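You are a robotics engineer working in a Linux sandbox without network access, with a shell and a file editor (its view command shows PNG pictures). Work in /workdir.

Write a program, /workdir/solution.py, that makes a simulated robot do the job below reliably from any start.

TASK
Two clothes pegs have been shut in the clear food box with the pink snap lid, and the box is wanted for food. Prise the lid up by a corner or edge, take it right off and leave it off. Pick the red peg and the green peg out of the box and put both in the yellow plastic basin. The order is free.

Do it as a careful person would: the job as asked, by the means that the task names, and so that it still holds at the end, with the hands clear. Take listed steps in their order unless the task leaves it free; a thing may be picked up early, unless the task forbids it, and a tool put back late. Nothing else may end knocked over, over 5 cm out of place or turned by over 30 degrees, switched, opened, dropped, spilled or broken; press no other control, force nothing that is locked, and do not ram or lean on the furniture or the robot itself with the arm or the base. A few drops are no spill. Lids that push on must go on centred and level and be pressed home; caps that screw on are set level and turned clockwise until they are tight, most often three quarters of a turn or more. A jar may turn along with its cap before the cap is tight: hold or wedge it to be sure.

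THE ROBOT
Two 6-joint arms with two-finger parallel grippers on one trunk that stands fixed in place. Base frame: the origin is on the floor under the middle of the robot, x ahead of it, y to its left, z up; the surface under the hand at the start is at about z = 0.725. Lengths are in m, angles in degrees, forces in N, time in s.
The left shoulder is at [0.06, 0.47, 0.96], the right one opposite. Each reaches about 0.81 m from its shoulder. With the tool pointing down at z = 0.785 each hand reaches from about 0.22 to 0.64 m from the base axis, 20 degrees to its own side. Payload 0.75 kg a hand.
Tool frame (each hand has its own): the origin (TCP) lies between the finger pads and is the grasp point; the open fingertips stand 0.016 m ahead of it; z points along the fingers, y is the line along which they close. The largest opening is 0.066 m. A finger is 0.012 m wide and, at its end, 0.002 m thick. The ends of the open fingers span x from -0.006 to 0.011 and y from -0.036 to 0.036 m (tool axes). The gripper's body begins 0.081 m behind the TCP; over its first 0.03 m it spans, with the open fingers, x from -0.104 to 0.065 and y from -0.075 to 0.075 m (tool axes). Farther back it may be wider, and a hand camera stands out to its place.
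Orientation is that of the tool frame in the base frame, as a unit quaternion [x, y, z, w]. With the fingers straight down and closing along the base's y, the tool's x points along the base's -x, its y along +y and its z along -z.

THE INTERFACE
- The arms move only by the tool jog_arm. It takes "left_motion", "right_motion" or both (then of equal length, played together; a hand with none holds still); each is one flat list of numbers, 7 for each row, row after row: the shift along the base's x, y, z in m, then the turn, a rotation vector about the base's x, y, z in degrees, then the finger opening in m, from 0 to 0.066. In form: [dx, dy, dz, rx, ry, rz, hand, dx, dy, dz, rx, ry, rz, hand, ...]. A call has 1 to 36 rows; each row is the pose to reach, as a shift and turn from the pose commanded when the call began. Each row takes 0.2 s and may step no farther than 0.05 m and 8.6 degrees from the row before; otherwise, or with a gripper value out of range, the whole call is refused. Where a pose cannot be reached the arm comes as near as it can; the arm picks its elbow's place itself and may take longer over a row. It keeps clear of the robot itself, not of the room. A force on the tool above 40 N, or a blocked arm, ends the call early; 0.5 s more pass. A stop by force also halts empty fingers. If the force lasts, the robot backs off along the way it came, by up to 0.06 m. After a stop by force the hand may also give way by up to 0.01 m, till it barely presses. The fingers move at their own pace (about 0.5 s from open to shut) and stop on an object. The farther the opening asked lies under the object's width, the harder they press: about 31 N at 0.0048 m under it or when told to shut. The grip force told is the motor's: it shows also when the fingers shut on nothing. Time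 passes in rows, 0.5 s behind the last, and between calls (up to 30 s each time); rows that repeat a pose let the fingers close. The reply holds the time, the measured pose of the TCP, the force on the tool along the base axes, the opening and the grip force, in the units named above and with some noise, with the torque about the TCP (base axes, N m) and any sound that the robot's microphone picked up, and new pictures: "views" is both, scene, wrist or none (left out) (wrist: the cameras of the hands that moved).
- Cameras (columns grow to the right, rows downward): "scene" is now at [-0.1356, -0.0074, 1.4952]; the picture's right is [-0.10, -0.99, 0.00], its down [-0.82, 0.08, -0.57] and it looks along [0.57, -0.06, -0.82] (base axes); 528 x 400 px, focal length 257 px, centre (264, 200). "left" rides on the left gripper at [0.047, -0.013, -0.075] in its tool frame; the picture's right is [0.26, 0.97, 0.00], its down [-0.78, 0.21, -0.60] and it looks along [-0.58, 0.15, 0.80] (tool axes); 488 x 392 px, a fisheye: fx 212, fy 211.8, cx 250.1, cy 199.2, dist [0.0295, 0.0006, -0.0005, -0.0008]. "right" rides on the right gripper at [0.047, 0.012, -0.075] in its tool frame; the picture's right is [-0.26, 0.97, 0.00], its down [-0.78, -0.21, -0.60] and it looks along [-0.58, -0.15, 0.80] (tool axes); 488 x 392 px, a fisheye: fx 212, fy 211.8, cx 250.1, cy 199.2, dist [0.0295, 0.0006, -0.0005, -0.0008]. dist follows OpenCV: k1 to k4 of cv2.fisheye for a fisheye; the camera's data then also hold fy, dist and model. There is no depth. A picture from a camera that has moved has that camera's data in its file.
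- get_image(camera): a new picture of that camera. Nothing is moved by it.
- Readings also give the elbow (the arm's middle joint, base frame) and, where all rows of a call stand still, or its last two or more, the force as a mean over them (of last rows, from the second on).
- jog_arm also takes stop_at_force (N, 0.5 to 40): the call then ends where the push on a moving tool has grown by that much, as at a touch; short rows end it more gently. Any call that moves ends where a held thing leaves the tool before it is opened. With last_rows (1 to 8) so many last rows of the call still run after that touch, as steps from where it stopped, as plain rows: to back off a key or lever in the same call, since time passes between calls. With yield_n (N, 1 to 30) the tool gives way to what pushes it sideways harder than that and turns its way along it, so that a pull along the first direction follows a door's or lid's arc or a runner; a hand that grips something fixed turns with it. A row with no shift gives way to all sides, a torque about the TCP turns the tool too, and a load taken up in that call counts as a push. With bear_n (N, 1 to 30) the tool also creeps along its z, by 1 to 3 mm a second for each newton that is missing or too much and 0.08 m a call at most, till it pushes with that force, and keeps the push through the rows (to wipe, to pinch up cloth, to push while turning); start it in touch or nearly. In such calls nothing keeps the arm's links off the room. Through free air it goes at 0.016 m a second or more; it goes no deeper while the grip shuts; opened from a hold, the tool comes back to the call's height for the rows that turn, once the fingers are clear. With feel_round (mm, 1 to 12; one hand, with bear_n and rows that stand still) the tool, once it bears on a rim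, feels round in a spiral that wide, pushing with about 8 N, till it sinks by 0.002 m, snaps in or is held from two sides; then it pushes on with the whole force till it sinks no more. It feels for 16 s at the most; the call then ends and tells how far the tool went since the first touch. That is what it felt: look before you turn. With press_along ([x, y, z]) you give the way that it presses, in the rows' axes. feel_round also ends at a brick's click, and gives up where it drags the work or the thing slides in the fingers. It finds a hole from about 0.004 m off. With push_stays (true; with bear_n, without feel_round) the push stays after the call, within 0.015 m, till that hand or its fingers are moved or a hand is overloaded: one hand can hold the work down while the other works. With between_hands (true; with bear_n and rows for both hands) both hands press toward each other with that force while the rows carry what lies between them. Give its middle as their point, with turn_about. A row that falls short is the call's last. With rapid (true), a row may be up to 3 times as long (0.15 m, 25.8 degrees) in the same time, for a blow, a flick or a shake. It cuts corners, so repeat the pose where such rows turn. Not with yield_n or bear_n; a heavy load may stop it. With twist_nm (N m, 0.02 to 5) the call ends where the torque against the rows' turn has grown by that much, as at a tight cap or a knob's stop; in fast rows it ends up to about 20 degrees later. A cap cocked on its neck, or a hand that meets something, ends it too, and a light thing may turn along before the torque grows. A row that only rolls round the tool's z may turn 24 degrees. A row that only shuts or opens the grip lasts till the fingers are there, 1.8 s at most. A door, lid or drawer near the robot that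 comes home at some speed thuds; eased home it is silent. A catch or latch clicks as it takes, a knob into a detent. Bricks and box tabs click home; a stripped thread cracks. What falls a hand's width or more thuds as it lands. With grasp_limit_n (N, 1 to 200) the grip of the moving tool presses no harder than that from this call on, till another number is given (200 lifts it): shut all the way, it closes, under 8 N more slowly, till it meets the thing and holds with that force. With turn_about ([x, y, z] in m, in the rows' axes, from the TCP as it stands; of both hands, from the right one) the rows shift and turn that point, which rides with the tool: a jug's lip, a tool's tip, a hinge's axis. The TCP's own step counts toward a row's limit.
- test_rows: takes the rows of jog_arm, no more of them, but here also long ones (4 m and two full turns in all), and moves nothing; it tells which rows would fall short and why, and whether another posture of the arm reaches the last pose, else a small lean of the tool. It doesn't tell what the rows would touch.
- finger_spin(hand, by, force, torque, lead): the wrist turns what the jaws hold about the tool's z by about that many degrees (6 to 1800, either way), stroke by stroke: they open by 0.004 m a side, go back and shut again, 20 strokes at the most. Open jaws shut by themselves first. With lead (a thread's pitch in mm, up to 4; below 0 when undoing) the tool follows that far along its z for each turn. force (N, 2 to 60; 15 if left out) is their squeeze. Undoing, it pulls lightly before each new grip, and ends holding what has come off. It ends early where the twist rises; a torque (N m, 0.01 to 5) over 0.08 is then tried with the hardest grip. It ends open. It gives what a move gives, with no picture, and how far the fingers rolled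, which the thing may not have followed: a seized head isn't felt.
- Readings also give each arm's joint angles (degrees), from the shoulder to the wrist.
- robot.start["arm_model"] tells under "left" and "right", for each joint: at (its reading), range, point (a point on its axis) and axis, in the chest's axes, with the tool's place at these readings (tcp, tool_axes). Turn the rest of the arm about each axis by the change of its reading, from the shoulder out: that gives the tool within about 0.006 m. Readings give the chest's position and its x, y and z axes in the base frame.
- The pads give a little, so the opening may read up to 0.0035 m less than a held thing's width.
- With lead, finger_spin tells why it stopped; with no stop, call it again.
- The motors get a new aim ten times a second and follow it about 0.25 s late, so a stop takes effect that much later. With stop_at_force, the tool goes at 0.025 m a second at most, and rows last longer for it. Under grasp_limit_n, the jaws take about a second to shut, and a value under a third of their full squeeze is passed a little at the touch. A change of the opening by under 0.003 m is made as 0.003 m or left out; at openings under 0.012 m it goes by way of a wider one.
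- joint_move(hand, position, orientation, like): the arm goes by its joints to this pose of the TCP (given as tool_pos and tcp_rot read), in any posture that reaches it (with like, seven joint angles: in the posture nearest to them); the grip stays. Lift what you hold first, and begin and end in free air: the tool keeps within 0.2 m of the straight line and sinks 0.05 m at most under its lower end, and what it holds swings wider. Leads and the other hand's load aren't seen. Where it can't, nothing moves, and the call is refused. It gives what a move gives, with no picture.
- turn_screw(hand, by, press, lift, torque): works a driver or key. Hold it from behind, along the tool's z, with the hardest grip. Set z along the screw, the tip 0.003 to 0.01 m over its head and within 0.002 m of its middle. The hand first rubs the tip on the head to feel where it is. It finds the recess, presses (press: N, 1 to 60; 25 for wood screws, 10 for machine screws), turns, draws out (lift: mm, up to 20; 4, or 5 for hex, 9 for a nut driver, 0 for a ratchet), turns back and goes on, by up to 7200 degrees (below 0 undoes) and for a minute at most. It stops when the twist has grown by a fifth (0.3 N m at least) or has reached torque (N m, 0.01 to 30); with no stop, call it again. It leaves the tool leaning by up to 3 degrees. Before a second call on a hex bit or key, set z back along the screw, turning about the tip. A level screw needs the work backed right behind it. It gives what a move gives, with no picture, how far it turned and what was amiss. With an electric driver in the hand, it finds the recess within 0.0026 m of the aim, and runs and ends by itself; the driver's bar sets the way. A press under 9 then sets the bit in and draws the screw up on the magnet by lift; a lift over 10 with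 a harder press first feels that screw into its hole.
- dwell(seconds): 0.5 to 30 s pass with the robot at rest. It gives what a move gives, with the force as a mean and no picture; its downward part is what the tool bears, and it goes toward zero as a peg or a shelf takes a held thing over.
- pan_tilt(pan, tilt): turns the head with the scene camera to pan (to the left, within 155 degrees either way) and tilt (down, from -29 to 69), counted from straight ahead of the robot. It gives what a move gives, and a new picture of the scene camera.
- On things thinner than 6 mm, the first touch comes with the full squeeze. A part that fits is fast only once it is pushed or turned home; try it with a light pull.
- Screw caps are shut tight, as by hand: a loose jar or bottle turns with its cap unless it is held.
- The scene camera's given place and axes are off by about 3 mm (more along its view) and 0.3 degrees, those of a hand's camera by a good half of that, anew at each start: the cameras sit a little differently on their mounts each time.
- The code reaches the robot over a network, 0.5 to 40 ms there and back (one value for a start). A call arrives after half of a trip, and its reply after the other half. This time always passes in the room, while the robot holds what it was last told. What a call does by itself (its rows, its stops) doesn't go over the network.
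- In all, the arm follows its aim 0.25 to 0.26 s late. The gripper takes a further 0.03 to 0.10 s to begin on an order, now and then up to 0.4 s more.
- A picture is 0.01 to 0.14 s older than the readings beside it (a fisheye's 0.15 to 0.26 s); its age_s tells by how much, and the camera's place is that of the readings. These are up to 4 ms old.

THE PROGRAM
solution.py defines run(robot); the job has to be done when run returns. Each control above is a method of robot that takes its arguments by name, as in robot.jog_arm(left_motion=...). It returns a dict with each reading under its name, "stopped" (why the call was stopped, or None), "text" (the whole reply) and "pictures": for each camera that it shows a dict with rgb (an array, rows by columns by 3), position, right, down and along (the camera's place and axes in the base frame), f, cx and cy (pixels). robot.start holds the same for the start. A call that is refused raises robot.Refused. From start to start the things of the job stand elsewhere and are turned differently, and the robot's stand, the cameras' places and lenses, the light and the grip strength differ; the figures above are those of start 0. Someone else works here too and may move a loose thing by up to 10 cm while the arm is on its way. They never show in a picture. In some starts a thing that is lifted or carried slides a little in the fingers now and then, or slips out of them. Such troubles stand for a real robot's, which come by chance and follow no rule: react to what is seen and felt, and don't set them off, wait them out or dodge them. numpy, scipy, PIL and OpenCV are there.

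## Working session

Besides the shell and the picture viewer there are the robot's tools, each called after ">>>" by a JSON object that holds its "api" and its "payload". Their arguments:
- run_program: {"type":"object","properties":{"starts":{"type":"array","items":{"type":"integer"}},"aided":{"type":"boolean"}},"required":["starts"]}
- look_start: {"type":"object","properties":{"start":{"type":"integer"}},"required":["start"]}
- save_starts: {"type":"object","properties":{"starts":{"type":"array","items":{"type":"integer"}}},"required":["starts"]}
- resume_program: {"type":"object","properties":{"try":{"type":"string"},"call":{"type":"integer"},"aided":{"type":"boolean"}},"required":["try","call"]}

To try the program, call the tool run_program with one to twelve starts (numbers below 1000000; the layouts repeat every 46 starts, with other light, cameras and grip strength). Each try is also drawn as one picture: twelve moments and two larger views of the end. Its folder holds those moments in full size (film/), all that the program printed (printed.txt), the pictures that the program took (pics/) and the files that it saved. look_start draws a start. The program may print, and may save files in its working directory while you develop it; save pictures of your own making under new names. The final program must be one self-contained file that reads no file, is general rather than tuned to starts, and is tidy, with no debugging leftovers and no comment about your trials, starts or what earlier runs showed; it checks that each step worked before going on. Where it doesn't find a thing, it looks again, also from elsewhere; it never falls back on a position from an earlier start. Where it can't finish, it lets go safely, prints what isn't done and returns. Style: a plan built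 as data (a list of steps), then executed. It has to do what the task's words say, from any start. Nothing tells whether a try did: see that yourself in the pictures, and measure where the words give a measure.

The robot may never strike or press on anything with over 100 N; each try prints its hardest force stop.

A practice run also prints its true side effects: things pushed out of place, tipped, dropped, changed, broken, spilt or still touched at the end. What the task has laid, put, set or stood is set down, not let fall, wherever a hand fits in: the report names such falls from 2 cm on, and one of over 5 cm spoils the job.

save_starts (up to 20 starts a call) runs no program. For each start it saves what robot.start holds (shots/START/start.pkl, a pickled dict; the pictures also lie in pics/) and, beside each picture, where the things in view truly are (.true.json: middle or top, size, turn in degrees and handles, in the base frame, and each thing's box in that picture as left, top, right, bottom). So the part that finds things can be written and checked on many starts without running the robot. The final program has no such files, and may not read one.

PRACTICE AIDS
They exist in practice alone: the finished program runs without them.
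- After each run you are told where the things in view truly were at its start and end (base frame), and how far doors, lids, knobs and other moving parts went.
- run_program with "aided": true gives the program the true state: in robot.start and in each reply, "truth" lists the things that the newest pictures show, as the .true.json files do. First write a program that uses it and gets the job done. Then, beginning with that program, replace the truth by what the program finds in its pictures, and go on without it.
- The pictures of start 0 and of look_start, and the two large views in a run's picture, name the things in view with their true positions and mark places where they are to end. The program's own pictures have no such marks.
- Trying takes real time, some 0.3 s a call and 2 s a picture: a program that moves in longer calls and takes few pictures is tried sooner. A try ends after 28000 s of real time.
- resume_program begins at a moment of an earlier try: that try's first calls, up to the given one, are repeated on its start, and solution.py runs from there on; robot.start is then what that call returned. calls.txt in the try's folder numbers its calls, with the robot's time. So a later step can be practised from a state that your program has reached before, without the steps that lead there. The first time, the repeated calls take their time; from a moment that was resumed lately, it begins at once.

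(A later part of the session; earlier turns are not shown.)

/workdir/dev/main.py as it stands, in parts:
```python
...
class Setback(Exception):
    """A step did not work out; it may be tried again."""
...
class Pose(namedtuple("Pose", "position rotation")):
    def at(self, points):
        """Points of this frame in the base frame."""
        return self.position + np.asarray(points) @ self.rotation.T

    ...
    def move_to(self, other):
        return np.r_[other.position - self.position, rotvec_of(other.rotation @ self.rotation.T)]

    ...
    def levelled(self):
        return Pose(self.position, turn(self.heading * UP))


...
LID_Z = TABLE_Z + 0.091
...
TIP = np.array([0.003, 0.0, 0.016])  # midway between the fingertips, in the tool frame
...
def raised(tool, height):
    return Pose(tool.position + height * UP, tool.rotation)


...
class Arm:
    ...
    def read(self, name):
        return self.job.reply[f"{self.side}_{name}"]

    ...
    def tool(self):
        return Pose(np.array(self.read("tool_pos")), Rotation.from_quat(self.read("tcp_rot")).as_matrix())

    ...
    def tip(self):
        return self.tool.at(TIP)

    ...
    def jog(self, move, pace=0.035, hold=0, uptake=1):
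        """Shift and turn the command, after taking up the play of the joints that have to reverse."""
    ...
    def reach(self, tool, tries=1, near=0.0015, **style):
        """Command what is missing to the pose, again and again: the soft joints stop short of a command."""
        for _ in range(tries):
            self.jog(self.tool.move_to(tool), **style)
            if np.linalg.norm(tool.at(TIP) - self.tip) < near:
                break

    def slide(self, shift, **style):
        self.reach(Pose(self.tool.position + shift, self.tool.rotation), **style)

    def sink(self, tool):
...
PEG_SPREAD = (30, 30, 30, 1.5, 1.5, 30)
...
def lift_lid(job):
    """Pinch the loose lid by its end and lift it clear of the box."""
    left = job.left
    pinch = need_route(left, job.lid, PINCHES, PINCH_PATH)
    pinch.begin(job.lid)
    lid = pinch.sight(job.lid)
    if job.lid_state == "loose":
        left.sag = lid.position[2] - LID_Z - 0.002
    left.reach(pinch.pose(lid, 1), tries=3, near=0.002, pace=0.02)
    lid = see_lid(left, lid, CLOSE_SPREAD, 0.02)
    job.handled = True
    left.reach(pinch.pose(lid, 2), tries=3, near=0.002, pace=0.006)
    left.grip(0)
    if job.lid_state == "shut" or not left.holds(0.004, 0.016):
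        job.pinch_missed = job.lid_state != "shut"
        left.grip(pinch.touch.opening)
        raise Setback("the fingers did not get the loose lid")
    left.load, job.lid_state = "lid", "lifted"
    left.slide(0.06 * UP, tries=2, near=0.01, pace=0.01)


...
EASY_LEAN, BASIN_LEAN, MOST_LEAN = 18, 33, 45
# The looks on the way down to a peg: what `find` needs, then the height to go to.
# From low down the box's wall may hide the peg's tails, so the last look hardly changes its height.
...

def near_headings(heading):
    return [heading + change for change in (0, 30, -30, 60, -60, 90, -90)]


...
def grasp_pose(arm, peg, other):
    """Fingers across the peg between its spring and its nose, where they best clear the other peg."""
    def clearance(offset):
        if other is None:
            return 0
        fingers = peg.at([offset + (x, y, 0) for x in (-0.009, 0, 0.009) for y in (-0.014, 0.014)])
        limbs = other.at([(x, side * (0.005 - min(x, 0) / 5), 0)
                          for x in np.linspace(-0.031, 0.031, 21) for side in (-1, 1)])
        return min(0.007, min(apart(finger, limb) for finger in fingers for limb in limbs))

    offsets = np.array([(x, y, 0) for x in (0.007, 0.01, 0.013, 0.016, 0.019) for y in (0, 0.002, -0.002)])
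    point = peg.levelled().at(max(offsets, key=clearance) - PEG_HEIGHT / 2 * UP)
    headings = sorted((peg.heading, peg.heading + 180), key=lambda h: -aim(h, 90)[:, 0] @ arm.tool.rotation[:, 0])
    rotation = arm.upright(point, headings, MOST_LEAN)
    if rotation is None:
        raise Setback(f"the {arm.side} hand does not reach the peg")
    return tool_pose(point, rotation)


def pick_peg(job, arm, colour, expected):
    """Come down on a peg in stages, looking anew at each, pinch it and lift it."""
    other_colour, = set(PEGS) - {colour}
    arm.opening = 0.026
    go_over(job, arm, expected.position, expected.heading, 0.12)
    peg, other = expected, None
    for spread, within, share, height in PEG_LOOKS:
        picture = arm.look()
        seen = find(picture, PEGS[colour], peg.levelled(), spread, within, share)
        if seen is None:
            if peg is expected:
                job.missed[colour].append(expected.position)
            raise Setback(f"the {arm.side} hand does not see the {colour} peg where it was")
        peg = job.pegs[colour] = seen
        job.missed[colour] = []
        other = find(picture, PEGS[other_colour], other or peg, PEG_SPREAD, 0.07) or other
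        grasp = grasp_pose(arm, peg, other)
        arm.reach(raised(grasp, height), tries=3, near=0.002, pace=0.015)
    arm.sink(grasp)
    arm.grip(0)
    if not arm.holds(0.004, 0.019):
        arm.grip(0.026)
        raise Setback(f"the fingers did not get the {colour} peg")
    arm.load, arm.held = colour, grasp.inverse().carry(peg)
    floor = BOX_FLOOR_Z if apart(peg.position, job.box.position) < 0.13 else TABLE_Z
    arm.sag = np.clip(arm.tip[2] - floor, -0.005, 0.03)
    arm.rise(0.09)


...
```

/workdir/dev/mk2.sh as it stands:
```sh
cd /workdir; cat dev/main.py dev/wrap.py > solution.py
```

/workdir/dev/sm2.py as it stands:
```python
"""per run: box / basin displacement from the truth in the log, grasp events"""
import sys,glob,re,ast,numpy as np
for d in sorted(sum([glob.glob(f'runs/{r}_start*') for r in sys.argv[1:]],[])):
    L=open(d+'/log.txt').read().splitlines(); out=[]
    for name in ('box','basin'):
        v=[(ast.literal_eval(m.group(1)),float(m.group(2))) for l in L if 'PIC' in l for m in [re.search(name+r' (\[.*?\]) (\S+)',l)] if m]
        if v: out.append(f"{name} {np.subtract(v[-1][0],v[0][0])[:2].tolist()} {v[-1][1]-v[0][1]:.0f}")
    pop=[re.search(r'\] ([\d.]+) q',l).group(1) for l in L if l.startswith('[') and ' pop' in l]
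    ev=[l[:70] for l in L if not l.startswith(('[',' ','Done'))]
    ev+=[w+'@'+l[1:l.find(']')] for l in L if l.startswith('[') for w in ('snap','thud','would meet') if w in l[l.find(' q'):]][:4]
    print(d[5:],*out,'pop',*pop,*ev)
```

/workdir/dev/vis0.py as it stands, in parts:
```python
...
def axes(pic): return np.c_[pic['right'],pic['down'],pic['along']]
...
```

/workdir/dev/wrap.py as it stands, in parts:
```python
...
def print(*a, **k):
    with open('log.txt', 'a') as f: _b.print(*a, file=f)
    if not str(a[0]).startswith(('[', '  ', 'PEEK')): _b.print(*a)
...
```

```bash
cd /workdir; python3 - <<'E'
import re,glob,numpy as np
# green picks from the box: estimates at the three looks, tip at the looks, force on the way down
for d in sorted(glob.glob('runs/088_start*')+glob.glob('runs/091_start*')+glob.glob('runs/084_start*')):
    L=open(d+'/log.txt').read().split('\n')
    idx=[i for i,l in enumerate(L) if 'look<pick_peg' in l][:3]
    if len(idx)<3: continue
    g=lambda l: np.array(eval(re.search(r'-> (\[.*?\])',l).group(1)))
    F=lambda l: eval(re.search(r'F (\[.*?\])',l).group(1))
    try: P=[np.array(eval(re.search(r'peg \((\[.*?\])',L[i+2]).group(1))) for i in idx]
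    except Exception: continue
    first=L[idx[1]+4]
    print(d[5:],L[idx[0]].split()[2],'est',P[0]-P[2],P[1]-P[2],'tip2',g(L[idx[1]])-P[2],'first jog',g(first)-P[2],F(first),'tip3',g(L[idx[2]])-P[2])
E
```

```text
084_start239 l est [ 7 -1  6] [2 1 2] tip2 [12  5 80] first jog [14  4 22] [4, -4, 6] tip3 [17  4 20]
084_start242 l est [ 3  4 -3] [-1  0 -1] tip2 [ 7 11 70] first jog [12  6 19] [-11, 8, 5] tip3 [12  6 19]
084_start254 l est [-7  2 -3] [-2  0 -2] tip2 [-2  8 70] first jog [ 9  5 18] [-10, 8, 4] tip3 [13  2 16]
084_start255 r est [-8  0  1] [-4 -1  1] tip2 [-16 -17  68] first jog [  4 -10  17] [-13, -18, 4] tip3 [ 8 -4 19]
084_start257 l est [0 2 0] [-1  0 -2] tip2 [ 5  7 74] first jog [ 9  3 19] [-11, 9, 4] tip3 [14  1 16]
084_start259 l est [-1 -1 -1] [ 2 -1 -1] tip2 [-4 10 69] first jog [10  6 16] [-16, 14, 3] tip3 [16  2 20]
084_start270 l est [ 2 -5 -2] [ 1 -2 -1] tip2 [ 1  4 72] first jog [13  4 16] [-13, 12, 4] tip3 [14  1 17]
084_start273 l est [ 6  0 -1] [ 3 -2 -2] tip2 [-10  11  67] first jog [10  3 14] [-14, 13, 5] tip3 [14  2 15]
084_start274 r est [ 1  1 -6] [-4  0  1] tip2 [-12 -22  57] first jog [ 3 -7 19] [-12, -19, 4] tip3 [ 7 -6 19]
088_start202 l est [ 1 -2  2] [-1 -1  1] tip2 [ 8 -2 76] first jog [10  3 24] [5, -5, 6] tip3 [12 -1 20]
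088_start207 l est [-7  2  2] [-3 -1 -1] tip2 [ 0  3 72] first jog [16  1 30] [4, -3, 4] tip3 [15  0 18]
088_start212 l est [ 2  7 -5] [-2  2  0] tip2 [22  7 70] first jog [16  5 21] [5, -2, 6] tip3 [15  2 18]
088_start215 l est [-5 -3 -4] [-2 -5  0] tip2 [15 -1 71] first jog [18 -2 20] [4, -2, 6] tip3 [18 -2 20]
088_start216 l est [-3  0 -7] [-3 -2  0] tip2 [18  1 68] first jog [17 -2 20] [3, 0, 6] tip3 [17 -2 20]
088_start217 l est [3 5 0] [-2  3  0] tip2 [25  4 76] first jog [15  6 18] [2, 0, 5] tip3 [18  3 18]
088_start219 l est [ 5 -1 -1] [0 2 0] tip2 [25 -2 73] first jog [18  1 20] [3, -2, 5] tip3 [17  2 19]
088_start221 l est [-4 -1 -6] [-4 -2  1] tip2 [16 -1 68] first jog [14 -2 21] [5, -3, 5] tip3 [14 -2 20]
088_start223 l est [ 2  1 -2] [ 0 -1  0] tip2 [23  2 73] first jog [13  0 22] [2, -2, 7] tip3 [12  1 17]
088_start226 l est [ 3  7 -1] [0 0 0] tip2 [22  8 72] first jog [14  2 21] [4, -2, 5] tip3 [14  2 20]
088_start227 l est [2 2 2] [0 2 0] tip2 [11  4 77] first jog [ 8  2 22] [4, -4, 4] tip3 [ 7  2 21]
091_start183 l est [-2 -6 -2] [-1 -4  0] tip2 [19 -4 74] first jog [10  0 22] [2, 0, 6] tip3 [12 -1 19]
091_start184 l est [ 0 -1 -2] [-2 -1  1] tip2 [20  2 71] first jog [ 7  7 25] [4, -3, 5] tip3 [11  1 20]
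091_start191 l est [-2 -3 -2] [-2 -3  0] tip2 [18  0 73] first jog [15  2 22] [2, -2, 6] tip3 [17  1 18]
091_start215 l est [-9 -5 -2] [-3 -4 -1] tip2 [10  0 73] first jog [11  2 20] [2, -2, 6] tip3 [16  3 19]
091_start221 l est [-5  0 -7] [-4 -2  0] tip2 [17 -3 68] first jog [13  3 22] [5, -2, 6] tip3 [15  1 17]
091_start225 l est [ 4 -1  2] [-7 -1 -2] tip2 [26 -1 77] first jog [22  2 51] [16, -6, 24] tip3 [-31   8 116]
091_start232 l est [ 3 -1 -1] [-2  1  0] tip2 [23  0 74] first jog [17  2 21] [3, -3, 5] tip3 [17  2 18]
091_start242 l est [2 3 0] [-1  0  0] tip2 [22  6 75] first jog [14  1 21] [5, -2, 5] tip3 [12  1 19]
091_start260 l est [ 1 -5  2] [-2  1 -1] tip2 [21 -6 77] first jog [17 -1 21] [3, -4, 6] tip3 [17  1 18]
091_start274 r est [ 1  3 -6] [-3  1  0] tip2 [21  5 69] first jog [15  1 20] [-3, -7, 6] tip3 [16  4 19]
```

```bash
cd /workdir; python3 - <<'E'
s=open('/workdir/dev/main.py').read()
def rep(a,b,n=1):
    global s
    assert s.count(a)==n,(a,s.count(a))
    s=s.replace(a,b)
rep("""            self.jog(self.tool.move_to(tool), **style)
            if np.linalg.norm(tool.at(TIP) - self.tip) < near:
                break
""","""            self.jog(self.tool.move_to(tool), **style)
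            missing = tool.at(TIP) - self.tip
            if missing[2] < -0.02:
                raise Setback(f"something is under the {self.side} hand")
            if np.linalg.norm(missing) < near:
                break
""")
rep("""    if job.lid_state == "loose":
        left.sag = lid.position[2] - LID_Z - 0.002
""","")
rep("""    left.load, job.lid_state = "lid", "lifted"
""","""    if job.lid_state == "loose":
        left.sag = left.tip[2] - LID_Z - 0.005
    left.load, job.lid_state = "lid", "lifted"
""")
a=s.index("# The looks on the way down to a peg"); b=s.index("def near_headings")
s=s[:a]+'''# The looks on the way down to a peg: what `find` needs, then where to go from the grasp, in the peg's axes.
# The fingers pass the rim over the peg's middle, since its nose may lie close to a wall.
# From low down a wall may hide the peg's tails, so the last look hardly changes its height.
PEG_LOOKS = [((PEG_SPREAD, 0.2, 0.5), (-0.02, 0, 0.08)),
             ((PEG_SPREAD, 0.03, 0.5), (-0.009, 0, 0.025)),
             (((8, 8, 1, 1, 1, 4), 0.015, 0.2), (0, 0, 0.025))]


'''+s[b:]
rep("    for spread, within, share, height in PEG_LOOKS:","    for tolerances, offset in PEG_LOOKS:")
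rep("peg.levelled(), spread, within, share)","peg.levelled(), *tolerances)")
rep("        arm.reach(raised(grasp, height), tries=3, near=0.002, pace=0.015)","        waypoint = Pose(grasp.position + peg.levelled().rotation @ offset, grasp.rotation)\n        arm.reach(waypoint, tries=3, near=0.002, pace=0.015)")
rep("(0.007, 0.01, 0.013, 0.016, 0.019) for y","(0.007, 0.01, 0.013, 0.016) for y")
open('/workdir/dev/main.py','w').write(s)
E
sh dev/mk2.sh; python3 dev/sm2.py 091 | cut -c1-200; sed -n '/CLAMP/,/PIC #14/p' runs/091_start184/log.txt | grep -E "PIC|FIND|take the|grip<lift" | cut -c1-200 | sed 's/| basin[^|]*//'
```

```text
091_start183 box [2, -9] 2 basin [-4, 13] 1 pop 0.0429
091_start184 box [9, 3] 9 basin [2, -24] 0 pop 0.021 take the lid off: the fingers did not get the loose lid
091_start191 box [-1, 21] -1 basin [-2, -5] 0 pop 0.0197
091_start215 box [2, -28] 8 basin [-1, -6] 0 pop 0.0214
091_start221 box [2, -17] 1 basin [-2, -4] 0 pop 0.0213
091_start225 box [-164, -35] 6 basin [-5, -5] -1 pop 0.0211 take the lid off: stopped in row 1 (left hand): the force on the tool  put the green peg in the basin: stopped in row 4 (left hand): the for
091_start232 box [9, -10] -4 basin [-2, -6] 0 pop 0.0207
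091_start242 box [6, -30] -2 basin [-1, 16] 0 pop 0.0432
091_start260 box [12, -8] -7 basin [-2, -4] 0 pop 0.0211
091_start274 box [1, -10] 6 basin [-9, -2] 0 pop 0.0297
  PIC #6 scene box [450, 22, 789] 93 0 | peg [442, 16, 769] 92 0 | peg [465, 37, 769] 92 0
   FIND #6 basin ([361, -228, 780], [-10.4, 3.5, 164.2], 'moved', [-139, -228, 4]) 0.1
   FIND #6 lid ([448, 12, 818], [-0.3, -3.6, 9.8], 'moved', [-52, 12, 2]) 0.1
  PIC #7 left box [450, 22, 789] 93 0 | peg [442, 16, 769] 92 0 | peg [465, 37, 769] 92 0 | lid [443, 10, 820] 102 4 | peg [651, 214, 730] 90 0
   FIND #7 lid ([453, 11, 830], [0.6, -5.2, 12.9], 'moved', [5, -1, 12]) 0.1
  PIC #8 left box [450, 22, 789] 93 0 | peg [442, 16, 769] 92 0 | peg [465, 37, 769] 92 0 | lid [443, 10, 820] 102 4 | peg [651, 214, 730] 90 0
   FIND #8 lid ([450, 16, 830], [1.3, -4.8, 12.1], 'moved', [-3, 5, -1]) 0.1
[76.6] grip<lift_lid l [0, 0, 0] -> [436, 83, 834] F [-3, 2, -8] 0.0 q   
[78.2] grip<lift_lid l [0, 0, 0] -> [435, 83, 834] F [-2, 2, -8] 0.032 q   
take the lid off: the fingers did not get the loose lid
  PIC #9 scene box [453, 10, 789] 94 0 | peg [445, 4, 769] 94 0 | peg [467, 25, 769] 94 0
   FIND #9 basin ([362, -228, 780], [-10.4, 3.3, 161.7], 'moved', [-138, -228, 4]) 0.1
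   FIND #9 lid ([451, -1, 818], [-0.3, -3.4, 10.5], 'moved', [-49, -1, 2]) 0.1
  PIC #10 right box [453, 10, 789] 94 0 | peg [445, 4, 769] 94 0 | peg [467, 25, 769] 94 0 | lid [446, -2, 820] 103 4 | peg [651, 214, 730] 90 0
   FIND #10 lid ([452, -4, 820], [2.9, -2.0, 9.6], 'moved', [1, -3, 1]) 0.1
  PIC #11 scene box [452, 27, 789] 96 0 | peg [445, 20, 769] 95 0 | peg [467, 43, 769] 95 0
   FIND #11 basin ([362, -228, 780], [-10.4, 3.3, 161.7], 'moved', [-138, -228, 4]) 0.1
   FIND #11 lid ([456, 29, 818], [-0.7, -0.8, 6.9], 'moved', [-44, 29, 2]) 0.1
  PIC #12 left box [452, 27, 789] 96 0 | peg [445, 20, 769] 95 0 | peg [467, 43, 769] 95 0 | lid [453, 27, 817] 97 0 | peg [651, 214, 730] 90 0
   FIND #12 lid ([462, 28, 827], [-2.1, -2.4, 8.0], 'moved', [6, 0, 10]) 0.0
  PIC #13 left box [452, 27, 789] 96 0 | peg [445, 20, 769] 95 0 | peg [467, 43, 769] 95 0 | lid [453, 27, 817] 97 0 | peg [651, 214, 730] 90 0
   FIND #13 lid ([458, 33, 827], [-1.6, -2.1, 5.2], 'moved', [-4, 5, 0]) 0.1
[116.6] grip<lift_lid l [0, 0, 0] -> [452, 103, 828] F [-9, 4, 7] 0.009 q   
  PIC #14 scene box [452, 27, 789] 96 0 | peg [445, 20, 769] 95 0 | peg [467, 42, 769] 95 0 | lid [452, 286, 730] 92 0
```

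>>> {"api": "run_program", "payload": {"starts": [225,239,254,216,255,273,264,266], "aided": true}}

```text
start 225: the program ran to its end; ended at 328 s after 270 calls; force stops 0; side effects: none; picture: runs/092_start225/film.png
truly, at the start (base frame, m): food box middle [0.486, 0.1, 0.789], turned 90.0 degrees; plastic basin middle [0.499, -0.193, 0.751], turned 169.0 degrees; lid middle [0.486, 0.1, 0.816], turned 90.0 degrees; round chopping board middle [0.506, 0.1, 0.742], turned 90.0 degrees; clothes peg middle [0.687, 0.294, 0.73], turned 90.0 degrees; clothes peg jaw middle [0.687, 0.305, 0.73], turned to -0.0 degrees (shut 0.0, open 26.0)
truly, at the end (base frame, m): food box middle [0.492, 0.093, 0.789], turned 90.0 degrees; clothes peg middle [0.489, -0.221, 0.734], turned 91.0 degrees; plastic basin middle [0.494, -0.201, 0.751], turned 168.0 degrees; clothes peg middle [0.49, -0.195, 0.734], turned 87.0 degrees; tea cup middle [0.452, -0.569, 0.781], turned 90.0 degrees; tea cup middle [0.458, -0.645, 0.781], turned 90.0 degrees; tea cup middle [0.523, -0.648, 0.781], turned 90.0 degrees; teapot lid middle [0.618, -0.616, 0.888], turned -120.0 degrees; tea tray middle [0.565, -0.5, 0.742], turned 87.0 degrees; teapot middle [0.62, -0.613, 0.818], turned -120.0 degrees; garlic clove middle [0.434, -0.804, 0.732], turned 136.0 degrees; lid middle [0.407, 0.321, 0.73], turned 102.0 degrees; stone pestle middle [0.534, -0.799, 0.8], turned 90.0 degrees
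truly, parts that move: clothes peg jaw turns from 0 (shut) to 26 (open) degrees: -0 at the start, -0 to -0 on the way, -0 at the end; clothes peg jaw turns from 0 (shut) to 26 (open) degrees: -0 at the start, -0 to -0 on the way, -0 at the end; clothes peg jaw turns from 0 (shut) to 26 (open) degrees: -0 at the start, -0 to -0 on the way, -0 at the end; clothes peg jaw turns from 0 (shut) to 26 (open) degrees: -0 at the start, -0 to -0 on the way, -0 at the end; clothes peg jaw turns from 0 (shut) to 26 (open) degrees: -0 at the start, -0 to -0 on the way, -0 at the end; clothes peg jaw turns from 0 (shut) to 26 (open) degrees: -0 at the start, -0 to -0 on the way, -0 at the end; clothes peg jaw turns from 0 (shut) to 26 (open) degrees: -0 at the start, -0 to -0 on the way, -0 at the end; clothes peg jaw turns from 0 (shut) to 26 (open) degrees: -0 at the start, -0 to -0 on the way, -0 at the end
Done: the lid is off and both pegs are in the basin.

start 239: the program ran to its end; ended at 315 s after 257 calls; force stops 0; side effects: none; picture: runs/092_start239/film.png
truly, at the start (base frame, m): food box middle [0.45, 0.095, 0.789], turned 90.0 degrees; plastic basin middle [0.573, -0.227, 0.751], turned 160.0 degrees; lid middle [0.45, 0.095, 0.816], turned 90.0 degrees; round chopping board middle [0.47, 0.095, 0.742], turned 90.0 degrees
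truly, at the end (base frame, m): food box middle [0.457, 0.084, 0.789], turned 87.0 degrees; clothes peg middle [0.559, -0.252, 0.735], turned 77.0 degrees; plastic basin middle [0.569, -0.231, 0.751], turned 161.0 degrees; tea cup middle [0.552, -0.619, 0.781], turned 90.0 degrees; tea cup middle [0.558, -0.695, 0.781], turned 90.0 degrees; lid middle [0.435, 0.341, 0.73], turned 97.0 degrees; tea cup middle [0.623, -0.698, 0.781], turned 90.0 degrees; teapot lid middle [0.718, -0.666, 0.888], turned -120.0 degrees; tea tray middle [0.665, -0.55, 0.742], turned 87.0 degrees
truly, parts that move: clothes peg jaw turns from 0 (shut) to 26 (open) degrees: -0 at the start, -0 to -0 on the way, -0 at the end; clothes peg jaw turns from 0 (shut) to 26 (open) degrees: -0 at the start, -0 to -0 on the way, -0 at the end; clothes peg jaw turns from 0 (shut) to 26 (open) degrees: -0 at the start, -0 to -0 on the way, -0 at the end; clothes peg jaw turns from 0 (shut) to 26 (open) degrees: -0 at the start, -0 to -0 on the way, -0 at the end; clothes peg jaw turns from 0 (shut) to 26 (open) degrees: -0 at the start, -0 to -0 on the way, -0 at the end; clothes peg jaw turns from 0 (shut) to 26 (open) degrees: -0 at the start, -0 to -0 on the way, -0 at the end; clothes peg jaw turns from 0 (shut) to 26 (open) degrees: -0 at the start, -0 to -0 on the way, -0 at the end; clothes peg jaw turns from 0 (shut) to 26 (open) degrees: -0 at the start, -0 to -0 on the way, -0 at the end
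Done: the lid is off and both pegs are in the basin.

start 254: the program ran to its end; ended at 305 s after 247 calls; force stops 0; side effects: none; picture: runs/092_start254/film.png
truly, at the start (base frame, m): food box middle [0.405, 0.15, 0.789], turned 90.0 degrees; plastic basin middle [0.448, -0.129, 0.751], turned 41.0 degrees; lid middle [0.405, 0.15, 0.816], turned 90.0 degrees; round chopping board middle [0.425, 0.15, 0.742], turned 90.0 degrees; clothes peg middle [0.606, 0.344, 0.73], turned 90.0 degrees; clothes peg jaw middle [0.606, 0.355, 0.73], turned to -0.0 degrees (shut 0.0, open 26.0)
truly, at the end (base frame, m): food box middle [0.416, 0.138, 0.789], turned 92.0 degrees; clothes peg middle [0.43, -0.158, 0.734], turned 97.0 degrees; plastic basin middle [0.437, -0.143, 0.751], turned 40.0 degrees; clothes peg middle [0.432, -0.125, 0.734], turned 116.0 degrees; tea cup middle [0.458, -0.595, 0.781], turned 90.0 degrees; tea cup middle [0.452, -0.519, 0.781], turned 90.0 degrees; tea cup middle [0.523, -0.598, 0.781], turned 90.0 degrees; lid middle [0.305, 0.397, 0.73], turned 88.0 degrees; teapot lid middle [0.618, -0.566, 0.888], turned -120.0 degrees; garlic clove middle [0.436, -0.72, 0.732], turned 111.0 degrees; garlic clove middle [0.434, -0.754, 0.732], turned 136.0 degrees; garlic clove middle [0.477, -0.722, 0.732], turned 161.0 degrees; stone pestle middle [0.534, -0.749, 0.8], turned 90.0 degrees; teapot middle [0.62, -0.563, 0.818], turned -120.0 degrees; tea tray middle [0.565, -0.45, 0.742], turned 87.0 degrees; stone mortar middle [0.534, -0.854, 0.767], turned 90.0 degrees
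truly, parts that move: clothes peg jaw turns from 0 (shut) to 26 (open) degrees: -0 at the start, -0 to -0 on the way, -0 at the end; clothes peg jaw turns from 0 (shut) to 26 (open) degrees: -0 at the start, -0 to -0 on the way, -0 at the end; clothes peg jaw turns from 0 (shut) to 26 (open) degrees: -0 at the start, -0 to -0 on the way, -0 at the end; clothes peg jaw turns from 0 (shut) to 26 (open) degrees: -0 at the start, -0 to -0 on the way, -0 at the end; clothes peg jaw turns from 0 (shut) to 26 (open) degrees: -0 at the start, -0 to -0 on the way, -0 at the end; clothes peg jaw turns from 0 (shut) to 26 (open) degrees: -0 at the start, -0 to -0 on the way, -0 at the end; clothes peg jaw turns from 0 (shut) to 26 (open) degrees: -0 at the start, -0 to -0 on the way, -0 at the end; clothes peg jaw turns from 0 (shut) to 26 (open) degrees: -0 at the start, -0 to -0 on the way, -0 at the end
Done: the lid is off and both pegs are in the basin.

start 216: the program ran to its end; ended at 220 s after 174 calls; force stops 0; side effects: none; picture: runs/092_start216/film.png
truly, at the start (base frame, m): food box middle [0.4, 0.223, 0.789], turned 90.0 degrees; plastic basin middle [0.402, -0.079, 0.751], turned 141.0 degrees; lid middle [0.4, 0.223, 0.816], turned 90.0 degrees; round chopping board middle [0.42, 0.223, 0.742], turned 90.0 degrees; clothes peg middle [0.601, 0.417, 0.73], turned 90.0 degrees; clothes peg jaw middle [0.601, 0.428, 0.73], turned to -0.0 degrees (shut 0.0, open 26.0)
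truly, at the end (base frame, m): food box middle [0.406, 0.203, 0.789], turned 90.0 degrees; clothes peg middle [0.383, -0.079, 0.734], turned 90.0 degrees; plastic basin middle [0.392, -0.063, 0.751], turned 142.0 degrees; clothes peg middle [0.384, -0.055, 0.734], turned 89.0 degrees; tea cup middle [0.501, -0.569, 0.781], turned 90.0 degrees; lid middle [0.342, 0.47, 0.73], turned 89.0 degrees; tea cup middle [0.508, -0.645, 0.781], turned 90.0 degrees; tea cup middle [0.572, -0.648, 0.781], turned 90.0 degrees; teapot lid middle [0.668, -0.616, 0.888], turned -120.0 degrees; garlic clove middle [0.485, -0.77, 0.732], turned 111.0 degrees; garlic clove middle [0.526, -0.772, 0.732], turned 161.0 degrees; tea tray middle [0.615, -0.5, 0.742], turned 87.0 degrees; teapot middle [0.669, -0.613, 0.818], turned -120.0 degrees; stone pestle middle [0.584, -0.799, 0.8], turned 90.0 degrees; clothes peg jaw middle [0.601, 0.428, 0.73], turned to -0.0 degrees (shut 0.0, open 26.0); clothes peg middle [0.601, 0.417, 0.73], turned 90.0 degrees
truly, parts that move: clothes peg jaw turns from 0 (shut) to 26 (open) degrees: -0 at the start, -0 to -0 on the way, -0 at the end; clothes peg jaw turns from 0 (shut) to 26 (open) degrees: -0 at the start, -0 to -0 on the way, -0 at the end; clothes peg jaw turns from 0 (shut) to 26 (open) degrees: -0 at the start, -0 to -0 on the way, -0 at the end; clothes peg jaw turns from 0 (shut) to 26 (open) degrees: -0 at the start, -0 to -0 on the way, -0 at the end; clothes peg jaw turns from 0 (shut) to 26 (open) degrees: -0 at the start, -0 to -0 on the way, -0 at the end; clothes peg jaw turns from 0 (shut) to 26 (open) degrees: -0 at the start, -0 to -0 on the way, -0 at the end; clothes peg jaw turns from 0 (shut) to 26 (open) degrees: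 -0 at the start, -0 to -0 on the way, -0 at the end; clothes peg jaw turns from 0 (shut) to 26 (open) degrees: -0 at the start, -0 to -0 on the way, -0 at the end
Done: the lid is off and both pegs are in the basin.

start 255: the program ran to its end; ended at 204 s after 168 calls; force stops 0; side effects: none; picture: runs/092_start255/film.png
truly, at the start (base frame, m): food box middle [0.4, 0.017, 0.789], turned 90.0 degrees; plastic basin middle [0.547, -0.244, 0.751], turned 97.0 degrees; lid middle [0.4, 0.017, 0.816], turned 90.0 degrees; round chopping board middle [0.42, 0.017, 0.742], turned 90.0 degrees; clothes peg middle [0.601, 0.211, 0.73], turned 90.0 degrees; clothes peg jaw middle [0.601, 0.222, 0.73], turned to -0.0 degrees (shut 0.0, open 26.0)
truly, at the end (base frame, m): food box middle [0.4, 0.008, 0.789], turned 90.0 degrees; clothes peg middle [0.536, -0.266, 0.734], turned 102.0 degrees; plastic basin middle [0.541, -0.251, 0.751], turned 97.0 degrees; clothes peg middle [0.54, -0.232, 0.734], turned 106.0 degrees; tea cup middle [0.501, -0.619, 0.781], turned 90.0 degrees; tea cup middle [0.508, -0.695, 0.781], turned 90.0 degrees; tea cup middle [0.572, -0.698, 0.781], turned 90.0 degrees; teapot lid middle [0.668, -0.666, 0.888], turned -120.0 degrees; tea tray middle [0.615, -0.55, 0.742], turned 87.0 degrees; teapot middle [0.669, -0.663, 0.818], turned -120.0 degrees; lid middle [0.361, 0.262, 0.73], turned 88.0 degrees; stone pestle middle [0.584, -0.849, 0.8], turned 90.0 degrees
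truly, parts that move: clothes peg jaw turns from 0 (shut) to 26 (open) degrees: -0 at the start, -0 to -0 on the way, -0 at the end; clothes peg jaw turns from 0 (shut) to 26 (open) degrees: -0 at the start, -0 to -0 on the way, -0 at the end; clothes peg jaw turns from 0 (shut) to 26 (open) degrees: -0 at the start, -0 to -0 on the way, -0 at the end; clothes peg jaw turns from 0 (shut) to 26 (open) degrees: -0 at the start, -0 to -0 on the way, -0 at the end; clothes peg jaw turns from 0 (shut) to 26 (open) degrees: -0 at the start, -0 to -0 on the way, -0 at the end; clothes peg jaw turns from 0 (shut) to 26 (open) degrees: -0 at the start, -0 to -0 on the way, -0 at the end; clothes peg jaw turns from 0 (shut) to 26 (open) degrees: -0 at the start, -0 to -0 on the way, -0 at the end; clothes peg jaw turns from 0 (shut) to 26 (open) degrees: -0 at the start, -0 to -0 on the way, -0 at the end
Done: the lid is off and both pegs are in the basin.

start 273: the program ran to its end; ended at 355 s after 284 calls; force stops 0; side effects: none; picture: runs/092_start273/film.png
truly, at the start (base frame, m): food box middle [0.508, 0.05, 0.789], turned 90.0 degrees; plastic basin middle [0.675, -0.225, 0.751], turned -137.0 degrees; lid middle [0.508, 0.05, 0.816], turned 90.0 degrees; round chopping board middle [0.528, 0.05, 0.742], turned 90.0 degrees
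truly, at the end (base frame, m): food box middle [0.517, 0.048, 0.789], turned 99.0 degrees; clothes peg middle [0.66, -0.252, 0.734], turned 100.0 degrees; plastic basin middle [0.662, -0.236, 0.751], turned -139.0 degrees; tea cup middle [0.501, -0.619, 0.781], turned 90.0 degrees; tea cup middle [0.508, -0.695, 0.781], turned 90.0 degrees; tea cup middle [0.572, -0.698, 0.781], turned 90.0 degrees; teapot lid middle [0.668, -0.666, 0.888], turned -120.0 degrees; tea tray middle [0.615, -0.55, 0.742], turned 87.0 degrees; lid middle [0.451, 0.291, 0.73], turned 95.0 degrees; teapot middle [0.669, -0.663, 0.818], turned -120.0 degrees; stone pestle middle [0.584, -0.849, 0.8], turned 90.0 degrees
truly, parts that move: clothes peg jaw turns from 0 (shut) to 26 (open) degrees: -0 at the start, -0 to -0 on the way, -0 at the end; clothes peg jaw turns from 0 (shut) to 26 (open) degrees: -0 at the start, -0 to -0 on the way, -0 at the end; clothes peg jaw turns from 0 (shut) to 26 (open) degrees: -0 at the start, -0 to -0 on the way, -0 at the end; clothes peg jaw turns from 0 (shut) to 26 (open) degrees: -0 at the start, -0 to -0 on the way, -0 at the end; clothes peg jaw turns from 0 (shut) to 26 (open) degrees: -0 at the start, -0 to -0 on the way, -0 at the end; clothes peg jaw turns from 0 (shut) to 26 (open) degrees: -0 at the start, -0 to -0 on the way, -0 at the end; clothes peg jaw turns from 0 (shut) to 26 (open) degrees: -0 at the start, -0 to -0 on the way, -0 at the end; clothes peg jaw turns from 0 (shut) to 26 (open) degrees: -0 at the start, -0 to -0 on the way, -0 at the end
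take the lid off: the fingers did not get the loose lid
Done: the lid is off and both pegs are in the basin.

start 264: the program ran to its end; ended at 358 s after 275 calls; force stops 2, the hardest at 40 N; side effects: none; picture: runs/092_start264/film.png
truly, at the start (base frame, m): food box middle [0.4, 0.331, 0.789], turned 90.0 degrees; plastic basin middle [0.36, 0.072, 0.751], turned -71.0 degrees; lid middle [0.4, 0.331, 0.816], turned 90.0 degrees; round chopping board middle [0.42, 0.331, 0.742], turned 90.0 degrees; clothes peg middle [0.601, 0.525, 0.73], turned 90.0 degrees; clothes peg jaw middle [0.601, 0.536, 0.73], turned to -0.0 degrees (shut 0.0, open 26.0)
truly, at the end (base frame, m): food box middle [0.394, 0.329, 0.789], turned 95.0 degrees; clothes peg middle [0.346, 0.066, 0.734], turned 91.0 degrees; plastic basin middle [0.355, 0.081, 0.751], turned -70.0 degrees; clothes peg middle [0.348, 0.089, 0.734], turned 90.0 degrees; lid middle [0.342, 0.58, 0.73], turned 91.0 degrees; tea cup middle [0.508, -0.595, 0.781], turned 90.0 degrees; tea cup middle [0.502, -0.519, 0.781], turned 90.0 degrees; tea cup middle [0.573, -0.598, 0.781], turned 90.0 degrees; garlic clove middle [0.486, -0.72, 0.732], turned 111.0 degrees; garlic clove middle [0.527, -0.722, 0.732], turned 161.0 degrees; teapot lid middle [0.668, -0.566, 0.888], turned -120.0 degrees; round chopping board middle [0.435, 0.319, 0.742], turned 93.0 degrees; stone pestle middle [0.584, -0.749, 0.8], turned 90.0 degrees; garlic clove middle [0.525, -0.755, 0.732], turned -174.0 degrees; clothes peg jaw middle [0.601, 0.536, 0.73], turned to -0.0 degrees (shut 0.0, open 26.0); clothes peg middle [0.601, 0.525, 0.73], turned 90.0 degrees
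truly, parts that move: clothes peg jaw turns from 0 (shut) to 26 (open) degrees: -0 at the start, -0 to -0 on the way, -0 at the end; clothes peg jaw turns from 0 (shut) to 26 (open) degrees: -0 at the start, -0 to -0 on the way, -0 at the end; clothes peg jaw turns from 0 (shut) to 26 (open) degrees: -0 at the start, -0 to -0 on the way, -0 at the end; clothes peg jaw turns from 0 (shut) to 26 (open) degrees: -0 at the start, -0 to -0 on the way, -0 at the end; clothes peg jaw turns from 0 (shut) to 26 (open) degrees: -0 at the start, -0 to -0 on the way, -0 at the end; clothes peg jaw turns from 0 (shut) to 26 (open) degrees: -0 at the start, -0 to -0 on the way, -0 at the end; clothes peg jaw turns from 0 (shut) to 26 (open) degrees: -0 at the start, -0 to -0 on the way, -0 at the end; clothes peg jaw turns from 0 (shut) to 26 (open) degrees: -0 at the start, -0 to -0 on the way, -0 at the end
prise the lid up: stopped in row 7 (left hand): the force on the tool passed its limit at 40 N (the readings are from after the stop); the commanded pose is now the measured one
prise the lid up: stopped in row 3 (left hand): the force on the tool passed its limit at 40 N (the readings are from after the stop); the commanded pose is now the measured one
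Done: the lid is off and both pegs are in the basin.

start 266: the program ran to its end; ended at 298 s after 236 calls; force stops 0; side effects: none; picture: runs/092_start266/film.png
truly, at the start (base frame, m): food box middle [0.4, 0.336, 0.789], turned 90.0 degrees; plastic basin middle [0.483, -0.014, 0.751], turned -139.0 degrees; lid middle [0.4, 0.336, 0.816], turned 90.0 degrees; round chopping board middle [0.42, 0.336, 0.742], turned 90.0 degrees; clothes peg middle [0.601, 0.53, 0.73], turned 90.0 degrees; clothes peg jaw middle [0.601, 0.541, 0.73], turned to -0.0 degrees (shut 0.0, open 26.0)
truly, at the end (base frame, m): food box middle [0.372, 0.333, 0.789], turned 94.0 degrees; clothes peg middle [0.471, -0.023, 0.734], turned 87.0 degrees; plastic basin middle [0.475, 0.004, 0.751], turned -139.0 degrees; clothes peg middle [0.476, 0.004, 0.734], turned 91.0 degrees; lid middle [0.361, 0.597, 0.73], turned 89.0 degrees; tea cup middle [0.501, -0.519, 0.781], turned 90.0 degrees; tea cup middle [0.508, -0.595, 0.781], turned 90.0 degrees; tea cup middle [0.572, -0.598, 0.781], turned 90.0 degrees; garlic clove middle [0.485, -0.72, 0.732], turned 111.0 degrees; garlic clove middle [0.484, -0.754, 0.732], turned 136.0 degrees; round chopping board middle [0.42, 0.336, 0.742], turned 90.0 degrees; garlic clove middle [0.526, -0.722, 0.732], turned 161.0 degrees; teapot lid middle [0.668, -0.566, 0.888], turned -120.0 degrees; stone pestle middle [0.584, -0.749, 0.8], turned 90.0 degrees; garlic clove middle [0.525, -0.756, 0.732], turned -174.0 degrees; clothes peg jaw middle [0.601, 0.541, 0.73], turned to -0.0 degrees (shut 0.0, open 26.0)
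truly, parts that move: clothes peg jaw turns from 0 (shut) to 26 (open) degrees: -0 at the start, -0 to -0 on the way, -0 at the end; clothes peg jaw turns from 0 (shut) to 26 (open) degrees: -0 at the start, -0 to -0 on the way, -0 at the end; clothes peg jaw turns from 0 (shut) to 26 (open) degrees: -0 at the start, -0 to -0 on the way, -0 at the end; clothes peg jaw turns from 0 (shut) to 26 (open) degrees: -0 at the start, -0 to -0 on the way, -0 at the end; clothes peg jaw turns from 0 (shut) to 26 (open) degrees: -0 at the start, -0 to -0 on the way, -0 at the end; clothes peg jaw turns from 0 (shut) to 26 (open) degrees: -0 at the start, -0 to -0 on the way, -0 at the end; clothes peg jaw turns from 0 (shut) to 26 (open) degrees: -0 at the start, -0 to -0 on the way, -0 at the end; clothes peg jaw turns from 0 (shut) to 26 (open) degrees: -0 at the start, -0 to -0 on the way, -0 at the end
Done: the lid is off and both pegs are in the basin.
```

```bash
cd /workdir; cp dev/main.py dev/main_v11.py; cut -c1-175 runs/092_start264/log.txt | sed 's/| basin[^|]*//' | grep -v "FIND.*basin" | head -100
```

```text
[1.2] swing<travel l JM -> [317, 569, 975] F [3, 0, 8] 0.066 q [-21, -14, 118, 0, 76, -21]  
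[2.1] travel<park l [0, 2, -1] -> [316, 571, 973] F [0, -1, 6] 0.066 q   
[4.5] swing<travel r JM -> [317, -569, 967] F [11, -4, 3] 0.066 q [-21, -12, 118, 0, 76, -21]  
[5.4] travel<park r [-1, 0, 11] -> [317, -570, 977] F [11, -5, 4] 0.066 q   
  PIC #1 scene box [400, 331, 789] 90 0 | lid [400, 331, 816] 90 0 | peg [601, 525, 730] 90 0
   FIND #1 lid ([399, 334, 817], [1.2, -1.9, 0.3], 'moved', [-101, 334, 1]) 0.0
[9.5] swing<travel l JM -> [472, 341, 928] F [-27, 8, -4] 0.066 q [14, 44, 51, 8, 118, 16]  
[10.6] travel<begin l [21, -8, -58] -> [490, 337, 871] F [-26, 7, 1] 0.0361 q   
[11.6] look<sight l [0, 0, 0] -> [491, 336, 870] F [-26, 8, 1] 0.0361 q   
  PIC #2 left box [400, 331, 789] 90 0 | lid [400, 331, 816] 90 0 | peg [601, 525, 730] 90 0
   FIND #2 lid ([399, 332, 822], [-1.6, 0.9, -0.4], 'moved', [0, -2, 5]) 0.1
[13.6] push<bring_in_reach l [-7, -3, -82] -> [486, 329, 792] F [8, -3, 5] 0.0361 q   
[16.7] push<bring_in_reach l [-55, -1, 14] -> [426, 329, 791] F [22, -4, -7] 0.0361 q   
[17.6] push<bring_in_reach l [14, 3, -12] -> [441, 329, 791] F [-21, 5, 3] 0.0361 q   
[18.8] push<bring_in_reach l [29, 1, 41] -> [471, 329, 831] F [-25, 5, 2] 0.0361 q   
[20.1] travel<park l [2, -1, 119] -> [476, 330, 932] F [-4, 1, -8] 0.0361 q   
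[22.3] swing<travel l JM -> [317, 569, 968] F [12, 4, 4] 0.0361 q [-21, -12, 118, 0, 76, -21]  
[23.2] travel<park l [-1, 1, 11] -> [316, 570, 978] F [12, 3, 1] 0.0361 q   
  PIC #3 scene box [368, 331, 789] 89 0 | lid [368, 331, 816] 89 0 | peg [601, 525, 730] 90 0
   FIND #3 lid ([367, 334, 818], [1.5, -1.8, 0.2], 'moved', [-133, 334, 2]) 0.0
[26.6] swing<travel l JM -> [364, 447, 934] F [3, 1, 7] 0.0361 q [-18, -1, 121, 34, 73, 57]  
[27.7] travel<begin l [0, -2, -64] -> [364, 446, 871] F [3, 2, 6] 0.0361 q   
[28.7] look<sight l [0, 0, 0] -> [363, 446, 870] F [3, 2, 6] 0.0361 q   
  PIC #4 left box [368, 331, 789] 89 0 | lid [368, 331, 816] 89 0
   FIND #4 lid ([372, 328, 823], [-2.0, 0.1, -0.7], 'moved', [5, -5, 6]) 0.0
[30.7] push<bring_in_reach l [13, -13, -80] -> [372, 429, 789] F [-11, -2, 5] 0.0361 q   
[35.4] push<bring_in_reach l [0, -98, 13] -> [373, 335, 794] F [11, 2, -7] 0.0361 q   
[36.3] push<bring_in_reach l [-5, 14, -11] -> [373, 346, 792] F [1, -2, 4] 0.0361 q   
[37.5] push<bring_in_reach l [9, 31, 53] -> [372, 375, 832] F [-2, -1, -10] 0.0361 q   
[38.8] travel<park l [0, 0, 105] -> [377, 377, 937] F [-1, 0, -9] 0.0361 q   
[40.6] swing<travel l JM -> [315, 567, 963] F [3, 0, -8] 0.0361 q [-21, -12, 119, 0, 75, -21]  
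[41.6] travel<park l [1, 2, 15] -> [316, 571, 977] F [0, -1, -11] 0.0361 q   
  PIC #5 scene box [366, 258, 789] 89 0 | lid [366, 258, 816] 89 0
   FIND #5 lid ([365, 260, 818], [1.3, -1.9, -1.3], 'moved', [-135, 260, 2]) 0.1
[44.8] swing<travel l JM -> [363, 375, 934] F [2, 2, 7] 0.0361 q [-5, -4, 124, 37, 66, 67]  
[45.9] travel<begin l [0, -2, -64] -> [363, 372, 871] F [3, 2, 7] 0.0361 q   
[46.8] look<sight l [0, 0, 0] -> [363, 371, 869] F [3, 2, 7] 0.0361 q   
  PIC #6 left box [366, 258, 789] 89 0 | lid [366, 258, 816] 89 0
   FIND #6 lid ([369, 255, 823], [-2.0, 0.4, -1.7], 'moved', [4, -5, 5]) 0.1
[48.9] push<bring_in_reach l [10, -14, -80] -> [367, 357, 789] F [-12, 0, 6] 0.0361 q   
[51.8] push<bring_in_reach l [8, -54, 14] -> [372, 305, 794] F [-5, 2, -6] 0.0361 q   
[52.7] push<bring_in_reach l [-10, 0, -13] -> [372, 303, 792] F [5, 2, 6] 0.0361 q   
[53.7] push<bring_in_reach l [-2, 17, -1] -> [369, 318, 789] F [5, -2, 0] 0.0361 q   
[54.8] push<bring_in_reach l [7, 30, 52] -> [367, 347, 830] F [-2, -1, -10] 0.0361 q   
[56.3] travel<park l [0, 0, 107] -> [369, 348, 935] F [-1, -2, -10] 0.0361 q   
[58.2] swing<travel l JM -> [314, 568, 963] F [1, -1, -10] 0.0361 q [-21, -12, 119, 0, 75, -20]  
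[59.1] travel<park l [1, 2, 15] -> [317, 571, 977] F [0, 0, -10] 0.0361 q   
  PIC #7 scene box [366, 227, 789] 90 0 | lid [366, 227, 816] 90 0
   FIND #7 lid ([365, 229, 818], [1.3, -1.5, 1.5], 'moved', [-135, 229, 2]) 0.0
[64.0] swing<travel l JM -> [353, 369, 940] F [6, -2, 6] 0.0361 q [-22, -2, 154, -86, -71, -31]  
[65.3] travel<begin l [-2, 0, -47] -> [351, 369, 895] F [5, 1, 6] 0.008 q   
[68.3] swing<travel r JM -> [327, 102, 929] F [-6, -12, 4] 0.066 q [59, 29, 92, 81, 19, 158]  
[69.2] travel<begin r [9, 22, -19] -> [337, 123, 911] F [-7, -12, 6] 0.066 q   
[70.2] look<sight r [0, 0, 0] -> [337, 125, 911] F [-6, -12, 5] 0.066 q   
  PIC #8 right box [366, 227, 789] 90 0 | lid [366, 227, 816] 90 0 | peg [601, 525, 730] 90 0
   FIND #8 lid ([369, 221, 816], [1.4, 4.9, -2.2], 'moved', [5, -8, -1]) 0.1
[71.5] prise_lid<<module> r [28, 14, -58] -> [363, 138, 851] F [-8, -11, 7] 0.066 q   
[72.4] look<see_lid r [0, 0, 0] -> [363, 138, 850] F [-8, -10, 6] 0.066 q   
  PIC #9 right box [366, 227, 789] 90 0 | lid [366, 227, 816] 90 0 | peg [601, 525, 730] 90 0
   FIND #9 lid ([376, 222, 819], [1.2, 5.0, -2.5], 'moved', [6, 1, 2]) 0.0
[74.0] prise_lid<<module> r [-1, 17, -34] -> [362, 154, 817] F [-7, -14, 8] 0.066 q   
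[75.2] prise_lid<<module> r [2, 14, 1] -> [364, 167, 817] F [-7, -14, 7] 0.066 q   
[76.1] look<sight l [0, 0, 0] -> [349, 369, 893] F [1, -1, 4] 0.008 q   
  PIC #10 left box [366, 227, 789] 90 0 | peg [382, 241, 769] 90 0 | lid [366, 227, 816] 90 0 | peg [601, 525, 730] 90 0
   FIND #10 lid ([385, 240, 808], [1.4, -0.7, 2.2], 'moved', [20, 11, -9]) 0.0
[77.9] prise_lid<<module> l [37, -18, -34] -> [383, 351, 858] F [-9, 0, 7] 0.008 q   
[78.8] look<see_lid l [0, 0, 0] -> [384, 350, 858] F [-8, -1, 8] 0.008 q   
  PIC #11 left box [366, 227, 789] 90 0 | peg [357, 222, 769] 90 0 | peg [382, 242, 769] 90 0 | lid [366, 227, 816] 90 0 | peg [601, 525, 730] 90 
   FIND #11 lid ([383, 237, 807], [1.6, -0.4, 1.5], 'moved', [-1, -3, -1]) 0.0
[81.2] prise_lid<<module> l [5, -18, -67] -> [390, 337, 797] F [0, 0, -2] 0.008 q   stopped in row 7 (left hand): the force on the tool passed its limit at 40 N (the readings 
prise the lid up: stopped in row 7 (left hand): the force on the tool passed its limit at 40 N (the readings are from after the stop); the commanded pose is now the measured o
[82.8] regroup<<module> l [-23, 42, 21] -> [368, 378, 817] F [6, 0, -16] 0.008 q   
[84.3] regroup<<module> r [-4, -43, 44] -> [361, 127, 848] F [8, 15, -9] 0.066 q   
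[85.8] travel<park l [0, 0, 129] -> [366, 378, 946] F [3, 0, -8] 0.008 q   
[89.4] swing<travel l JM -> [314, 569, 967] F [-6, -3, -8] 0.008 q [-21, -13, 119, 0, 75, -21]  
[90.4] travel<park l [2, 1, 16] -> [317, 570, 978] F [0, -1, -10] 0.008 q   
[91.9] travel<park r [-36, -72, 94] -> [326, 59, 951] F [7, 13, -6] 0.066 q   
[94.9] swing<travel r JM -> [319, -569, 967] F [12, -3, 0] 0.066 q [-21, -12, 118, 0, 75, -20]  
[95.8] travel<park r [-3, -1, 10] -> [316, -570, 976] F [10, -3, -1] 0.066 q   
  PIC #12 scene box [366, 228, 789] 90 0 | peg [358, 222, 769] 90 0 | peg [382, 242, 769] 90 0 | peg [601, 525, 730] 90 0 | lid [366, 228, 816] 90
   FIND #12 lid ([365, 230, 818], [1.4, -1.7, 1.3], 'moved', [-135, 230, 2]) 0.1
[100.7] swing<travel l JM -> [349, 370, 938] F [-10, -4, 3] 0.008 q [-23, -2, 155, -86, -72, -32]  
[101.8] travel<begin l [3, 0, -44] -> [351, 370, 894] F [-5, -1, 5] 0.008 q   
[104.8] swing<travel r JM -> [326, 103, 929] F [-6, -14, 3] 0.066 q [59, 29, 92, 81, 18, 158]  
[105.8] travel<begin r [9, 22, -19] -> [336, 125, 908] F [-5, -12, 4] 0.066 q   
[106.7] look<sight r [0, 0, 0] -> [336, 126, 908] F [-7, -12, 4] 0.066 q   
  PIC #13 right box [366, 228, 789] 90 0 | peg [358, 222, 769] 90 0 | peg [382, 242, 769] 90 0 | lid [366, 228, 816] 90 0 | peg [601, 525, 730] 90
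   FIND #13 lid ([370, 222, 816], [1.4, 4.9, -2.0], 'moved', [6, -8, -1]) 0.0
[107.9] prise_lid<<module> r [29, 13, -59] -> [362, 139, 849] F [-8, -11, 6] 0.066 q   
[108.8] look<see_lid r [0, 0, 0] -> [363, 140, 849] F [-8, -11, 7] 0.066 q   
  PIC #14 right box [366, 228, 789] 90 0 | peg [358, 222, 769] 90 0 | peg [382, 242, 769] 90 0 | lid [366, 228, 816] 90 0 | peg [601, 525, 730] 90
   FIND #14 lid ([376, 223, 819], [1.3, 5.1, -2.3], 'moved', [6, 1, 2]) 0.1
[110.2] prise_lid<<module> r [0, 17, -32] -> [365, 154, 816] F [-8, -12, 8] 0.066 q   
[111.4] prise_lid<<module> r [0, 13, 1] -> [365, 167, 817] F [-8, -14, 8] 0.066 q   
[112.3] look<sight l [0, 0, 0] -> [353, 370, 894] F [-3, 0, 6] 0.008 q   
  PIC #15 left box [366, 228, 789] 90 0 | peg [382, 242, 769] 90 0 | lid [366, 228, 816] 90 0 | peg [601, 525, 730] 90 0
   FIND #15 lid ([385, 241, 808], [1.4, -0.6, 2.2], 'moved', [20, 11, -9]) 0.1
[114.1] prise_lid<<module> l [30, -19, -37] -> [381, 351, 858] F [-8, -1, 8] 0.008 q   
[115.3] prise_lid<<module> l [2, 1, -1] -> [384, 352, 857] F [-7, 0, 5] 0.008 q   
[116.2] look<see_lid l [0, 0, 0] -> [385, 352, 857] F [-7, -1, 8] 0.008 q   
```

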